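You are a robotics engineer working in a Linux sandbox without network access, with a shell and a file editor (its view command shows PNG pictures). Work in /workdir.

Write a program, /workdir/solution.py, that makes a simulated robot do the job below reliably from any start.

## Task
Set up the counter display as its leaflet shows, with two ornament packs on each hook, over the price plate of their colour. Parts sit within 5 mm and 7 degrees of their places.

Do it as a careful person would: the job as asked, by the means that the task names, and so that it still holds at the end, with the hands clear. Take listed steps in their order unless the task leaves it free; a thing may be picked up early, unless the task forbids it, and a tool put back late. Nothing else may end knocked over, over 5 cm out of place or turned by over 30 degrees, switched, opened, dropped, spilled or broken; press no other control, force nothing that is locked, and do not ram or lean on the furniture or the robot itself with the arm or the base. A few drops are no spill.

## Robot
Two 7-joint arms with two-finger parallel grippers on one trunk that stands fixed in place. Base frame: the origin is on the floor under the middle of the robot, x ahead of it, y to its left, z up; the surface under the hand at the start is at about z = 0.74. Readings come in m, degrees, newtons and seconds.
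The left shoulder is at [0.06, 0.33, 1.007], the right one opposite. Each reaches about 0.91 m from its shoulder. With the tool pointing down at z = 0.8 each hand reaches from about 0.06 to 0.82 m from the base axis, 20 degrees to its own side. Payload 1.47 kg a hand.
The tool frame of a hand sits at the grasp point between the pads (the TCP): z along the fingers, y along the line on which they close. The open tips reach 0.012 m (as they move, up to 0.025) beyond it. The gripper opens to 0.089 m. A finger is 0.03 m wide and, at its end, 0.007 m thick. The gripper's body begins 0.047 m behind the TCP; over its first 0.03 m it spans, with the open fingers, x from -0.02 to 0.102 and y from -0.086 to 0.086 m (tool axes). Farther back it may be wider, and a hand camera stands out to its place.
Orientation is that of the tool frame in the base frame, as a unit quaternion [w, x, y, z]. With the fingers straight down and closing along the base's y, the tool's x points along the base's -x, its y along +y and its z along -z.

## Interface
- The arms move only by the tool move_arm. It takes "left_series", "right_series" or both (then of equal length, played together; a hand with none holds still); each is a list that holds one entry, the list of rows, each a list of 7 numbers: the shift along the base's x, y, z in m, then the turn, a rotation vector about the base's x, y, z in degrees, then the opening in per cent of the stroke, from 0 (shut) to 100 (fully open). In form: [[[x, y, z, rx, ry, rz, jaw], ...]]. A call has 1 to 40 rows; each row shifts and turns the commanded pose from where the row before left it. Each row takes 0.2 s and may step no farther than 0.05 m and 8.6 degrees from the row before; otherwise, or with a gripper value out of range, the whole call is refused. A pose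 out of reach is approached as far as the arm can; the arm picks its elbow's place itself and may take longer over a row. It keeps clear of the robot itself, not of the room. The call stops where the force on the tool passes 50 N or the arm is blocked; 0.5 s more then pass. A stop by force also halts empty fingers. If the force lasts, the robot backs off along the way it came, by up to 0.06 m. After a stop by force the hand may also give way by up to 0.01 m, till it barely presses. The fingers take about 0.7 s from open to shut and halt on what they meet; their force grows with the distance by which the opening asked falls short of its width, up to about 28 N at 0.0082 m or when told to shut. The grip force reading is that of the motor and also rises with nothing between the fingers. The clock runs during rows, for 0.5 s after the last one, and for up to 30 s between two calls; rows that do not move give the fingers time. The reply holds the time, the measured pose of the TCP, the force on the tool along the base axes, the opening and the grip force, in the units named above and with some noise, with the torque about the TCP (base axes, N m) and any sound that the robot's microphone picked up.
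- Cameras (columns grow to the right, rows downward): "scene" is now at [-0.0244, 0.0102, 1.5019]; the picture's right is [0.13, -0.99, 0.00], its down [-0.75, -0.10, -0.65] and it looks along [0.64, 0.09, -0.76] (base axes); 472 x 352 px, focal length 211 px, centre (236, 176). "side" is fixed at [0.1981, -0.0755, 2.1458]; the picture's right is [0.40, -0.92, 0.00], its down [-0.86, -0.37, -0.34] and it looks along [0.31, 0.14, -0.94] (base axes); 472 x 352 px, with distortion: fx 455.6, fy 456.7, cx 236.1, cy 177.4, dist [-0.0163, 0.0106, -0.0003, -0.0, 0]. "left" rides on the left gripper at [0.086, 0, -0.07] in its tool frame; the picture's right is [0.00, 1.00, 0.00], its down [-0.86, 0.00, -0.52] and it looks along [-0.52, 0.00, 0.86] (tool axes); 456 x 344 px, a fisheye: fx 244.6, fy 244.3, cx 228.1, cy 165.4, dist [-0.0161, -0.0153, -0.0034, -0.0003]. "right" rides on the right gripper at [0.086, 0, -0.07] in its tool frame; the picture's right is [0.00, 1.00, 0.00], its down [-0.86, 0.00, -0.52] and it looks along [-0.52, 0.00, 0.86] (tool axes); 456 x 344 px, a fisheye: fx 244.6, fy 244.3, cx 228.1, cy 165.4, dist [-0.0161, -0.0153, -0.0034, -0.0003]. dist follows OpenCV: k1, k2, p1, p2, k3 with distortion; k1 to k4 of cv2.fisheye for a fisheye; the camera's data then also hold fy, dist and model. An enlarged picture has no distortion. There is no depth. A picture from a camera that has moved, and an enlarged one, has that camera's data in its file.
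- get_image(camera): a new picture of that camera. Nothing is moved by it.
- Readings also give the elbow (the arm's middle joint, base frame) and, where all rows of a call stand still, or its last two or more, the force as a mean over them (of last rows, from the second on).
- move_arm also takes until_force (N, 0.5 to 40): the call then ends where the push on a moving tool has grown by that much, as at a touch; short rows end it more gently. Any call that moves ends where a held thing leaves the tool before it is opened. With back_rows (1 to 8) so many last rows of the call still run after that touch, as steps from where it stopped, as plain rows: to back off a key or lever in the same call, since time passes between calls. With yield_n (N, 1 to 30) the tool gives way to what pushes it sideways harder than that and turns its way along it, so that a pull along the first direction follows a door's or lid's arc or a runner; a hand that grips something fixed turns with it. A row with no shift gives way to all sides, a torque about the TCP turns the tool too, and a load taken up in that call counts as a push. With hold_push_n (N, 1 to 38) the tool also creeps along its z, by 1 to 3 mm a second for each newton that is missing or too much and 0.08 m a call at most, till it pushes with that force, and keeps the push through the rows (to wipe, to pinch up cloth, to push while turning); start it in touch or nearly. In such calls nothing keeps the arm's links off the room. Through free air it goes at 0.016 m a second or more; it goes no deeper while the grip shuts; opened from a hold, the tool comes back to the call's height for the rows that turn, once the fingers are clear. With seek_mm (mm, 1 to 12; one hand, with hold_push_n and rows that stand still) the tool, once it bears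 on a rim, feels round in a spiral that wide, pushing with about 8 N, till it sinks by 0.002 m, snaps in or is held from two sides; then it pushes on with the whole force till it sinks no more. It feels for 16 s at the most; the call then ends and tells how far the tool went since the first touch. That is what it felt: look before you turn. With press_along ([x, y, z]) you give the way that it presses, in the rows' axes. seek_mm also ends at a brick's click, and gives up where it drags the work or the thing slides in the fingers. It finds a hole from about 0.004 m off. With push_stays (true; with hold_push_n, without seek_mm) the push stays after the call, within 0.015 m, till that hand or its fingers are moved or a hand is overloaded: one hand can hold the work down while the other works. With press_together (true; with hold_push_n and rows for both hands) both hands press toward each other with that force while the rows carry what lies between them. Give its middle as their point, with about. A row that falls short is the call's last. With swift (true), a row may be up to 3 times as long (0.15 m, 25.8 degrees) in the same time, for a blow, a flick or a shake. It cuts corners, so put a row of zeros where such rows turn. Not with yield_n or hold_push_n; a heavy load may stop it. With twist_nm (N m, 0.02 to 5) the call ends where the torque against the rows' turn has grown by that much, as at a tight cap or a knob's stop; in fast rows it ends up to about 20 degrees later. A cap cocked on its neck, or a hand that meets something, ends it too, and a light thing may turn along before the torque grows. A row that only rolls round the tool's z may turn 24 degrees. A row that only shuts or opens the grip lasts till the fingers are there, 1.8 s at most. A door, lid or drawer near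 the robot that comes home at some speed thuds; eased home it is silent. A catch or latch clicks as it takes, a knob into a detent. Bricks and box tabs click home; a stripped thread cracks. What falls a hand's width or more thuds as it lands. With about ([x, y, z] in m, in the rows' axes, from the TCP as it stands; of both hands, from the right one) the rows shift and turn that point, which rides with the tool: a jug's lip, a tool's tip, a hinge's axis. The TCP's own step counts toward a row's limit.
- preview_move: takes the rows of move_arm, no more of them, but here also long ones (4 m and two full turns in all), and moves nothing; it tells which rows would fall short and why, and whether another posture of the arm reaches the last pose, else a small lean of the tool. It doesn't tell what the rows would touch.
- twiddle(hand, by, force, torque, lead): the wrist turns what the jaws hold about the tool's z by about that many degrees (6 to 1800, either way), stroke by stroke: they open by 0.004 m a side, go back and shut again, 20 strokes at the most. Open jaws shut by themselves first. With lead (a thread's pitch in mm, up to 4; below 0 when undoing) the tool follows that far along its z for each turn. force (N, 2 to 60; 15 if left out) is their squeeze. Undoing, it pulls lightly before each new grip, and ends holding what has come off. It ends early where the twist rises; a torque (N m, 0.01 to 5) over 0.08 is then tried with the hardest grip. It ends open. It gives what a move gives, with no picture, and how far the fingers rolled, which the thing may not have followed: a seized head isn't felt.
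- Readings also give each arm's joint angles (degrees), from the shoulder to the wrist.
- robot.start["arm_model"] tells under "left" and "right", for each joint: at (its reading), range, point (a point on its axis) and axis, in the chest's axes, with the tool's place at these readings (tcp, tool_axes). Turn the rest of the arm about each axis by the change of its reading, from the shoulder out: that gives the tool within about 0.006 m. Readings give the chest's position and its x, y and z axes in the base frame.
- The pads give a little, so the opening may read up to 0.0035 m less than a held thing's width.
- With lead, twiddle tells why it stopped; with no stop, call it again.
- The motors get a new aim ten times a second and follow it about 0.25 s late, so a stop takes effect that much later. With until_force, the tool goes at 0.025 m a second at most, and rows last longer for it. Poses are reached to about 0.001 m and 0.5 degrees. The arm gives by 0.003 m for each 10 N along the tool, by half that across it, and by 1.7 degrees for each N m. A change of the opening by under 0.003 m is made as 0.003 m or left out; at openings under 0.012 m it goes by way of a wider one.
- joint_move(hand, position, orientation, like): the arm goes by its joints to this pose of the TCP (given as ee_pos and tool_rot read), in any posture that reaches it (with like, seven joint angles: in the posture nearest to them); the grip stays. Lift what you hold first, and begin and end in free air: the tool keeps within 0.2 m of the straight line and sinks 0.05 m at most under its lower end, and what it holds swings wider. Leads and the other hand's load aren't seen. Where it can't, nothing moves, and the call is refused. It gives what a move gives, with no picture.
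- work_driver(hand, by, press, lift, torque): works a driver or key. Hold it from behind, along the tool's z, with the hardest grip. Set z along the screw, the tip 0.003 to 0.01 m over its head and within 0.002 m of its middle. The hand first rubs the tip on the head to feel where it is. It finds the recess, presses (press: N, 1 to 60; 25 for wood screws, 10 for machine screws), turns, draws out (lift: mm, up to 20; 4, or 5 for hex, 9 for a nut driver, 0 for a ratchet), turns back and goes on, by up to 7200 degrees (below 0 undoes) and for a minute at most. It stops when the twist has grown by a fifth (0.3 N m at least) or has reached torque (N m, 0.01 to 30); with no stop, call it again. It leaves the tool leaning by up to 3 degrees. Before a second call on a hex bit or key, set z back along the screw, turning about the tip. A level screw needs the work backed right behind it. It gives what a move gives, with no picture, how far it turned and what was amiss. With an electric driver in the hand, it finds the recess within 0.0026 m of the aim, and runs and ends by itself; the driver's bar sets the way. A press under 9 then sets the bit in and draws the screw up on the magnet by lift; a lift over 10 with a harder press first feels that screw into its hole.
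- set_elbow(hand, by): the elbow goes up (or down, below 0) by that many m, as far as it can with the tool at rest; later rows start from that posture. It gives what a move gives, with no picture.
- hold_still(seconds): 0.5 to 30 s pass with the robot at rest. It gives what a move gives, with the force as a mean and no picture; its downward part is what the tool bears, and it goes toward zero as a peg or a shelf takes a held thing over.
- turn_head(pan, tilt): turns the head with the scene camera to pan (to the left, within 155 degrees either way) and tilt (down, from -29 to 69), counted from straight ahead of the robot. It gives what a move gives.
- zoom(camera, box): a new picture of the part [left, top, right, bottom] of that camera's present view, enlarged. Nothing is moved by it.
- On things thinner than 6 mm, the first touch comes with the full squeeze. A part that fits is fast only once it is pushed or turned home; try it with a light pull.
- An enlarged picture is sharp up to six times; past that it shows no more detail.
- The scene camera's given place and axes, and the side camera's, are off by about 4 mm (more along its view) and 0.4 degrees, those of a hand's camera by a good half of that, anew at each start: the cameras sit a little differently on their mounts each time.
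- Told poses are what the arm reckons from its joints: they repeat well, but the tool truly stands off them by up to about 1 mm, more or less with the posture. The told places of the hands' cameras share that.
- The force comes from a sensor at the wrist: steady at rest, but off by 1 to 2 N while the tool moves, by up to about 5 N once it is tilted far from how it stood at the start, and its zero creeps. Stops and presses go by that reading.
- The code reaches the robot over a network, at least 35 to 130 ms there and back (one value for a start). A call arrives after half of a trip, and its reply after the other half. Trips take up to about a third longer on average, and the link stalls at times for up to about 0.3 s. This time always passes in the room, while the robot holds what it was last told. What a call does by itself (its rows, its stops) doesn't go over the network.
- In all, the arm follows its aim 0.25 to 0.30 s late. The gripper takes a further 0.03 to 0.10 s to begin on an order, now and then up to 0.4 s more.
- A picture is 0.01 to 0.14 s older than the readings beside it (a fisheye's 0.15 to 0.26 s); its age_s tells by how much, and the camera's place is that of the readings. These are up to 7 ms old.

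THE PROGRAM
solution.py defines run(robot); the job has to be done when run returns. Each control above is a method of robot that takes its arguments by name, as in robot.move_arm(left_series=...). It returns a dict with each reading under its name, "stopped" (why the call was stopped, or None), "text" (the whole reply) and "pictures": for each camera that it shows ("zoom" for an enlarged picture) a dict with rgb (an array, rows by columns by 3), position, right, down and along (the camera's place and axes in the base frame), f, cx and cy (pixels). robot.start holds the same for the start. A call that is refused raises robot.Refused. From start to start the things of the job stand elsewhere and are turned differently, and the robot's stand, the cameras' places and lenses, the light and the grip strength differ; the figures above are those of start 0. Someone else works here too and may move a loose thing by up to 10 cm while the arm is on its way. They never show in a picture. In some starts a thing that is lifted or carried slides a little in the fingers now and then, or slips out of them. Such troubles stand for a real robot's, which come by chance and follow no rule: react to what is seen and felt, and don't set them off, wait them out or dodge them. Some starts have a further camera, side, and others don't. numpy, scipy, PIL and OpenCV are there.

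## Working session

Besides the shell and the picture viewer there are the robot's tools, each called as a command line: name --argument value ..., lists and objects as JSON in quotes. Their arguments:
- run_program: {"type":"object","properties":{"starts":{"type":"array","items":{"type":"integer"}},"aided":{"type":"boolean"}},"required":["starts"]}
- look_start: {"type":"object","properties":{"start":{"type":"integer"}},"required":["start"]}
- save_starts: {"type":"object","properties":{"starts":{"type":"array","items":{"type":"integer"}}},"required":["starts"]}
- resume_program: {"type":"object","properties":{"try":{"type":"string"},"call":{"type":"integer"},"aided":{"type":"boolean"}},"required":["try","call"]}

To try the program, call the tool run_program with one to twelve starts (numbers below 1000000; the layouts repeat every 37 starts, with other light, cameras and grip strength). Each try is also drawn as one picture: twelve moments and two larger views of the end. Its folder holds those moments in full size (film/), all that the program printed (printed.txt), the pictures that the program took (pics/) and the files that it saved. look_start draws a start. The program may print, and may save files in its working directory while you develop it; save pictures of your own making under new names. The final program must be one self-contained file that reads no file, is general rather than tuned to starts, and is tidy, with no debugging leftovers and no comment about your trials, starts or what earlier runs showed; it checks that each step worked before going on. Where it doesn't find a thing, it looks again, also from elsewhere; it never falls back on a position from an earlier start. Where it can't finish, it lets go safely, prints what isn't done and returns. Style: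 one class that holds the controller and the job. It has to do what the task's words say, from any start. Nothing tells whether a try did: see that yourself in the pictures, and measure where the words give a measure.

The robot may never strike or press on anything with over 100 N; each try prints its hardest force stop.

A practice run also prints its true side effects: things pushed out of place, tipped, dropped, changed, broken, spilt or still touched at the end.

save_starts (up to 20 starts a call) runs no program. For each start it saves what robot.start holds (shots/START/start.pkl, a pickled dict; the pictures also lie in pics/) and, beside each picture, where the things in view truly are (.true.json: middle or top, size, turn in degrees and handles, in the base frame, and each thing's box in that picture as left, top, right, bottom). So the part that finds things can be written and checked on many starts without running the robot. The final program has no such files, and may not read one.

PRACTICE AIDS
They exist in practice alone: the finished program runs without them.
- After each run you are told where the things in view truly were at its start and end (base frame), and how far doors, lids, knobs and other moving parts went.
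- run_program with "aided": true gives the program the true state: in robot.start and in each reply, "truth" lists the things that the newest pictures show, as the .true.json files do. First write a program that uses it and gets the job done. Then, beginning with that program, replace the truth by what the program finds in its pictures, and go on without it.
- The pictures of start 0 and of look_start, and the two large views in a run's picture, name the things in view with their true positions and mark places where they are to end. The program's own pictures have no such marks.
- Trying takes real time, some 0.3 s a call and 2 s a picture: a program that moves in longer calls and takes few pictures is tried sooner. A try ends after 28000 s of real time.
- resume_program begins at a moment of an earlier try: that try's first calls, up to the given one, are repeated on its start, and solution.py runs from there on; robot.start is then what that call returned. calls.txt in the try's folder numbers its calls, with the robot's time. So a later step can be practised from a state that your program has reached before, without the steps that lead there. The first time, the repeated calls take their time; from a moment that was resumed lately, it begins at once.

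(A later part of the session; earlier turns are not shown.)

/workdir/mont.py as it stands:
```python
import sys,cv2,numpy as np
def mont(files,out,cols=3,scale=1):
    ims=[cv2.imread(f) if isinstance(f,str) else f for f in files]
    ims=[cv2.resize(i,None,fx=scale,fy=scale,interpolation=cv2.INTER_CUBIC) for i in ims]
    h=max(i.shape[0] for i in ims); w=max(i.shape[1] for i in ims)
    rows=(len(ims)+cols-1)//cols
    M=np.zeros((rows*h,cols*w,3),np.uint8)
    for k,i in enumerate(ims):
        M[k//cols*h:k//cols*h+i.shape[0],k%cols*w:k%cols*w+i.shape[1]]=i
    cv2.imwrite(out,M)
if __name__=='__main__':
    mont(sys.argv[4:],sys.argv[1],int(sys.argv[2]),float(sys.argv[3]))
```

run_program --starts '[0]' --aided true

```text
start 0: the program ran to its end; ended at 61 s after 71 calls; force stops 0; side effects: none; picture: runs/005_start0/film.png
truly, at the start (base frame, m): display base middle [0.648, 0.062, 0.763], turned -64.0 degrees; slotted upright middle [0.705, 0.427, 0.82], turned -85.0 degrees; slotted upright middle [0.71, 0.357, 0.82], turned 95.0 degrees; notched crossbar middle [0.48, 0.122, 0.755], turned -92.0 degrees; bar hook middle [0.695, 0.489, 0.755], turned 80.0 degrees; snowflake ornament pack middle [0.827, -0.113, 0.778], turned 155.0 degrees; snowflake ornament pack middle [0.451, -0.103, 0.778], turned 127.0 degrees; price plate middle [0.623, 0.385, 0.76], turned -85.0 degrees; bar hook middle [0.427, 0.26, 0.755], turned -179.0 degrees; penguin ornament pack middle [0.879, -0.194, 0.778], turned -78.0 degrees; penguin ornament pack middle [0.644, -0.236, 0.778], turned -140.0 degrees; price plate middle [0.663, 0.388, 0.76], turned -85.0 degrees; bar hook middle [0.772, 0.462, 0.755], turned 14.0 degrees; star ornament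 pack middle [0.464, -0.192, 0.778], turned -77.0 degrees; star ornament pack middle [0.638, -0.159, 0.778], turned 75.0 degrees; price plate middle [0.583, 0.382, 0.76], turned -85.0 degrees
truly, at the end (base frame, m): display base middle [0.648, 0.062, 0.763], turned -64.0 degrees; slotted upright middle [0.705, 0.427, 0.82], turned -85.0 degrees; slotted upright middle [0.71, 0.357, 0.82], turned 95.0 degrees; notched crossbar middle [0.48, 0.122, 0.755], turned -92.0 degrees; bar hook middle [0.695, 0.489, 0.755], turned 80.0 degrees; snowflake ornament pack middle [0.827, -0.113, 0.778], turned 155.0 degrees; snowflake ornament pack middle [0.451, -0.103, 0.778], turned 127.0 degrees; price plate middle [0.623, 0.385, 0.76], turned -85.0 degrees; bar hook middle [0.427, 0.26, 0.755], turned -179.0 degrees; penguin ornament pack middle [0.879, -0.194, 0.778], turned -78.0 degrees; penguin ornament pack middle [0.644, -0.236, 0.778], turned -140.0 degrees; price plate middle [0.663, 0.388, 0.76], turned -85.0 degrees; bar hook middle [0.772, 0.462, 0.755], turned 14.0 degrees; star ornament pack middle [0.464, -0.192, 0.778], turned -77.0 degrees; star ornament pack middle [0.638, -0.159, 0.778], turned 75.0 degrees; price plate middle [0.583, 0.382, 0.76], turned -85.0 degrees
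0.1748,  0.9845,  0.014 ]), 'down': array([0.9157, 0.1574, 0.3699]), 'along': array([ 0.3619,  0.0774, -0.929 ]), 'f': 1056.4, 'cx': 218.3, 'cy': 345.1, 'age_s': 0.206, 'cam': 'left', 'tag': 'upfoot'}
shot 44 plates 2.99 times; it has an f, cx and cy of its own {'position': array([0.6184, 0.3694, 1.0843]), 'right': array([-0.1752,  0.9844,  0.0142]), 'down': array([0.9161, 0.1577, 0.3687]), 'along': array([ 0.3607,  0.0776, -0.9294]), 'f': 731.2, 'cx': 195.8, 'cy': 532.4, 'age_s': 0.22, 'cam': 'left', 'tag': 'plates'}
left go [0.4  0.4  1.05] err 0.0009 0.16 None [-121.9, 46.7, 132.0, 125.8, -32.7, 89.6, -158.9] [-0.2, 0.1, 0.0] 0.0888 0.0
right go [ 0.3909 -0.2089  0.8738] err 0.0008 0.29 None [50.1, -31.7, -38.0, 165.9, -54.8, 23.1, -132.4] [0.2, 0.1, 0.1] 0.0888 0.0
shot 45 pack 3.88 times; it has an f, cx and cy of its own {'position': array([ 0.2871, -0.2332,  0.9014]), 'right': array([-0.2206,  0.9754, -0.0025]), 'down': array([0.547 , 0.1258, 0.8277]), 'along': array([ 0.8076,  0.1812, -0.5612]), 'f': 949.3, 'cx': 223.1, 'cy': 228.8, 'age_s': 0.234, 'cam': 'right', 'tag': 'pack'}
right go [ 0.4275 -0.1613  0.89  ] err 0.0002 0.15 None [58.2, -9.9, -29.2, 140.9, -20.2, 45.8, -97.1] [0.0, 0.0, 0.1] 0.0888 0.1
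shot 46 pack 3.88 times; it has an f, cx and cy of its own {'position': array([ 0.3533, -0.0999,  0.9431]), 'right': array([ 6.408e-01,  7.677e-01, -5.000e-04]), 'down': array([ 0.5769, -0.4811,  0.6602]), 'along': array([ 0.5066, -0.4233, -0.7511]), 'f': 949.3, 'cx': 227.3, 'cy': 228.5, 'age_s': 0.222, 'cam': 'right', 'tag': 'pack'}
right go [ 0.4533 -0.1455  0.89  ] err 0.0005 0.13 None [56.3, 1.2, -27.0, 128.9, -11.5, 53.5, -66.6] [0.2, -0.1, 0.0] 0.0888 0.0
shot 47 pack 3.88 times; it has an f, cx and cy of its own {'position': array([ 0.432 , -0.0514,  0.9435]), 'right': array([ 9.744e-01,  2.252e-01, -4.000e-04]), 'down': array([ 0.1695, -0.7321,  0.6598]), 'along': array([ 0.1483, -0.6429, -0.7514]), 'f': 948.3, 'cx': 228.5, 'cy': 229.1, 'age_s': 0.233, 'cam': 'right', 'tag': 'pack'}
right go [ 0.4888 -0.1964  0.8971] err 0.0013 0.29 None [38.5, 21.3, -30.0, 102.8, 18.1, 83.5, -168.2] [-0.1, 0.1, 0.0] 0.0888 0.0
shot 48 pack 3.88 times; it has an f, cx and cy of its own {'position': array([ 0.4428, -0.1891,  0.9963]), 'right': array([1.707e-01, 9.853e-01, 1.000e-04]), 'down': array([ 0.9798, -0.1698,  0.105 ]), 'along': array([ 0.1035, -0.0178, -0.9945]), 'f': 948.3, 'cx': 224.9, 'cy': 231.9, 'age_s': 0.221, 'cam': 'right', 'tag': 'pack'}
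```

```bash
cd /workdir; R=runs/005_start0; ls $R; grep -E "^(left|right) go|fell|short|reach" $R/printed.txt; head -c 2500 $R/printed.txt; cat > show.py <<'E'
import sys,pickle,cv2
from mont import mont
sh=pickle.load(open(sys.argv[1]+'/shots.pkl','rb'))
out,cols,sc=sys.argv[2],int(sys.argv[3]),float(sys.argv[4])
idx=[]
for a in sys.argv[5:]:
    if '-' in a: x,y=a.split('-'); idx+=range(int(x),int(y)+1)
    else: idx.append(int(a))
ims=[]
for i in idx:
    im=sh[i]['rgb'][:,:,::-1].copy(); cv2.putText(im,str(i),(3,14),0,0.5,(0,0,255),1); ims.append(im)
mont(ims,out,cols,sc)
E
python3 show.py $R v/a.png 4 1 0-14; python3 show.py $R v/b.png 4 1 15-24; python3 show.py $R v/c.png 4 1 25-36;  python3 show.py $R v/d.png 4 1 37-48
```

```text
calls.txt
film
film.png
pics
printed.txt
shots.pkl
solution.py
right go [ 0.35 -0.45  1.05] err 0.0007 0.16 None [32.1, -44.7, -37.8, 131.2, -25.5, 87.1, -175.4] [0.1, 0.1, -0.1] 0.0888 0.1
left go [0.5379 0.062  1.0157] err 0.0004 0.11 None [62.6, 17.2, -39.4, 91.4, 11.2, 75.5, -158.3] [0.0, 0.2, -0.1] 0.0888 0.1
left go [0.6422 0.0592 0.9888] err 0.0157 4.45 None [26.1, 59.0, -27.7, 23.7, 35.6, 112.6, -139.1] [0.1, 0.2, -0.4] 0.0888 0.0
left hand out of reach, approached as far as the arm can: row 5 (row 5: the arm is stretched; short by 0.015 m and 5.0 degrees)
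left go [ 0.6192 -0.0172  0.9728] err 0.0001 0.42 None [53.0, 46.3, -40.7, 57.2, 28.3, 84.7, -90.6] [0.0, 0.4, -0.1] 0.0888 0.1
left go [0.45 0.3  1.05] err 0.0011 0.16 None [63.3, -27.7, -47.5, 120.0, -20.4, 80.1, -157.1] [-0.1, 0.1, 0.0] 0.0888 0.0
left go [0.4098 0.26   0.8564] err 0.0010 0.11 None [66.3, -19.5, -55.7, 148.5, -23.0, 45.1, -151.1] [0.1, -0.3, -0.1] 0.0888 0.0
left go [0.352  0.26   0.8508] err 0.0010 0.18 None [35.5, -39.9, -33.1, 175.8, -62.8, 25.2, -120.6] [-0.4, 0.0, 0.4] 0.0888 0.0
left go [0.427  0.2123 0.867 ] err 0.0023 0.29 None [42.3, -4.6, -19.9, 139.5, -14.5, 49.6, -57.7] [-0.1, 0.1, -0.2] 0.0888 0.1
left go [0.4465 0.2405 0.8735] err 0.0019 0.12 None [36.0, -6.1, -22.8, 140.1, -3.3, 45.6, -29.4] [0.2, -0.2, -0.2] 0.0888 0.1
left go [0.4018 0.26   0.8741] err 0.0013 0.33 None [14.4, -27.9, -4.8, 169.5, -25.6, 15.0, 32.8] [-0.5, -0.1, 0.3] 0.0888 0.0
left go [0.45 0.3  1.05] err 0.0016 0.20 None [51.7, -22.9, -39.3, 120.3, -14.5, 78.3, -72.4] [0.0, -0.1, -0.3] 0.0888 0.1
left go [0.45 0.3  1.05] err 0.0010 0.16 None [71.7, -32.4, -52.4, 119.5, -25.3, 82.5, -152.5] [-0.3, 0.1, -0.3] 0.0888 0.1
left go [0.3669 0.122  0.8947] err 0.0011 0.23 None [69.4, -25.8, -31.4, 155.6, -43.8, 38.5, -108.3] [0.0, -0.3, 0.4] 0.0888 0.1
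left go [0.4988 0.122  0.9338] err 0.0016 0.31 None [57.9, 32.2, -48.5, 88.6, 27.5, 95.2, -175.1] [0.7, 0.1, -0.9] 0.0888 0.0
left go [0.6137 0.392  0.9921] err 0.0011 0.24 None [-72.8, 15.0, 71.1, 110.6, -17.1, 50.3, -175.2] [-0.2, -0.1, 0.0] 0.0888 0.1
left go [0.6727 0.3512 1.0114] err 0.0012 0.15 None [-32.1, 36.1, 47.2, 70.1, -25.8, 84.1, -118.2] [-0.1, 0.1, -0.1] 0.0888 0.0
left go [0.6949 0.392  1.    ] err 0.0101 10.44 None [-11.9, 60.3, 39.9, 20.5, -33.7, 112.6, -168.0] [0.0, 0.4, -0.6] 0.0888 0.0
left hand out of reach, approached as far as the arm can: row 6 (row 6: the arm is stretched; short by 0.004 m and 3.0 degrees)
left go [0.4  0.4  1.05] err 0.0009 0.16 None [-121.9, 46.7, 132.0, 125.8, -32.7, 89.6, -158.9] [-0.2, 0.1, 0.0] 0.0888 0.0
right go [ 0.3909 -0.2089  0.8738] err 0.0008 0.29 None [50.1, -31.7, -38.0, 165.9, -54.8, 23.1, -132.4] [0.2, 0.1, 0.1] 0.0888 0.0
right go [ 0.4275 -0.1613  0.89  ] err 0.0002 0.15 None [58.2, -9.9, -29.2, 140.9, -20.2, 45.8, -97.1] [0.0, 0.0, 0.1] 0.0888 0.1
right go [ 0.4533 -0.1455  0.89  ] err 0.0005 0.13 None [56.3, 1.2, -27.0, 128.9, -11.5, 53.5, -66.6] [0.2, -0.1, 0.0] 0.0888 0.0
right go [ 0.4888 -0.1964  0.8971] err 0.0013 0.29 None [38.5, 21.3, -30.0, 102.8, 18.1, 83.5, -168.2] [-0.1, 0.1, 0.0] 0.0888 0.0
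right go [ 0.35 -0.45  1.05] err 0.0007 0.16 None [32.1, -44.7, -37.8, 131.2, -25.5, 87.1, -175.4] [0.1, 0.1, -0.1] 0.0888 0.1
left go [0.5379 0.062  1.0157] err 0.0004 0.11 None [62.6, 17.2, -39.4, 91.4, 11.2, 75.5, -158.3] [0.0, 0.2, -0.1] 0.0888 0.1
shot 0 base 1.75 times; it has an f, cx and cy of its own {'position': array([0.4523, 0.0627, 1.0856]), 'right': array([-5.e-04,  1.e+00, -5.e-04]), 'down': array([8.567e-01, 7.000e-04, 5.159e-01]), 'along': array([ 5.159e-01, -2.000e-04, -8.567e-01]), 'f': 427.9, 'cx': 228.0, 'cy': 226.7, 'age_s': 0.215, 'cam': 'left', 'tag': 'base'}
shot 1 base 4.21 times; it has an f, cx and cy of its own {'position': array([0.4523, 0.0628, 1.0856]), 'right': array([-5.e-04,  1.e+00, -6.e-04]), 'down': array([8.567e-01, 8.000e-04, 5.160e-01]), 'along': array([ 5.160e-01, -2.000e-04, -8.567e-01]), 'f': 1029.1, 'cx': -181.5, 'cy': 229.2, 'age_s': 0.205, 'cam': 'left', 'tag': 'base'}
shot 2 base 4.42 times; it has an f, cx and cy of its own {'position': array([0.4523, 0.0628, 1.0856]), 'right': array([-5.e-04,  1.e+00, -6.e-04]), 'down': array([8.566e-01, 7.000e-04, 5.160e-01]), 'along': array([ 5.160e-01, -2.000e-04, -8.566e-01]), 'f': 1081.1, 'cx': 490.7, 'cy': -36.3, 'age_s': 0.196, 'cam': 'left', 'tag': 'base'}
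shot 3 base 4.67 times; it has an f, cx and cy of its own {'position': array([0.4523, 0.0628, 1.0856]), 'right': array([-6.e-04,  1.e+00, -6.e-04]), 'down': array([8.567e-01, 8.000e-04, 5.160e-01]), 'along': array([ 5.160e-01, -2.000e-04, -8.567e-01]), 'f': 1141.8, 'cx': 82.8, 'cy': 459.5, 'age_s': 0.219, 'cam': 'left', 'tag': 'base'}
shot 4 base 4.62 times; it has an f, cx and cy of its own {'position': array([0.4523, 0.0628, 1.0856]), 'right': array([-8.e-04,  1.e+00, -7.e-04]), 'down': array([0.8567, 0.001 , 0.5159]), 'along': array([ 5.159e-01, -2.000e-04, -8.567e-01]), 'f': 1129.5, 'cx': 495.3, 'cy': 272.6, 'age_s': 0.209, 'cam': 'left', 'tag': 'base'}
left go [0.6422 0.0592 0.9888] err 0.0157 4.45 None [26.1, 59.0, -27.7, 23.7, 35.6, 112.6, -139.1] [0.1, 0.2, -0.4] 0.0888 0.0
time_s: 7.8
left_ee_pos: [0.627, 0.0596, 0.9924]
left_tool_rot: [-0.147, -0.192, 0.97, -0.033]
left_contact_force: [0.1, 0.2, -0.4]
left_ft_torque: [-0.03, 0.04, 0.0]
left_opening: 0.0888
left_gripper_force: 0.0
left_joint angles: [26.1, 59.0, -27.7, 23.7, 35.6, 112.6, -139.1]
left_elbow: [0.3179, 0.231, 1.118]
left hand out of reach, approached as far as the arm can: row 5 (row 5: the arm is stretched; short by 0.015 m and 5.0 degrees)
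```

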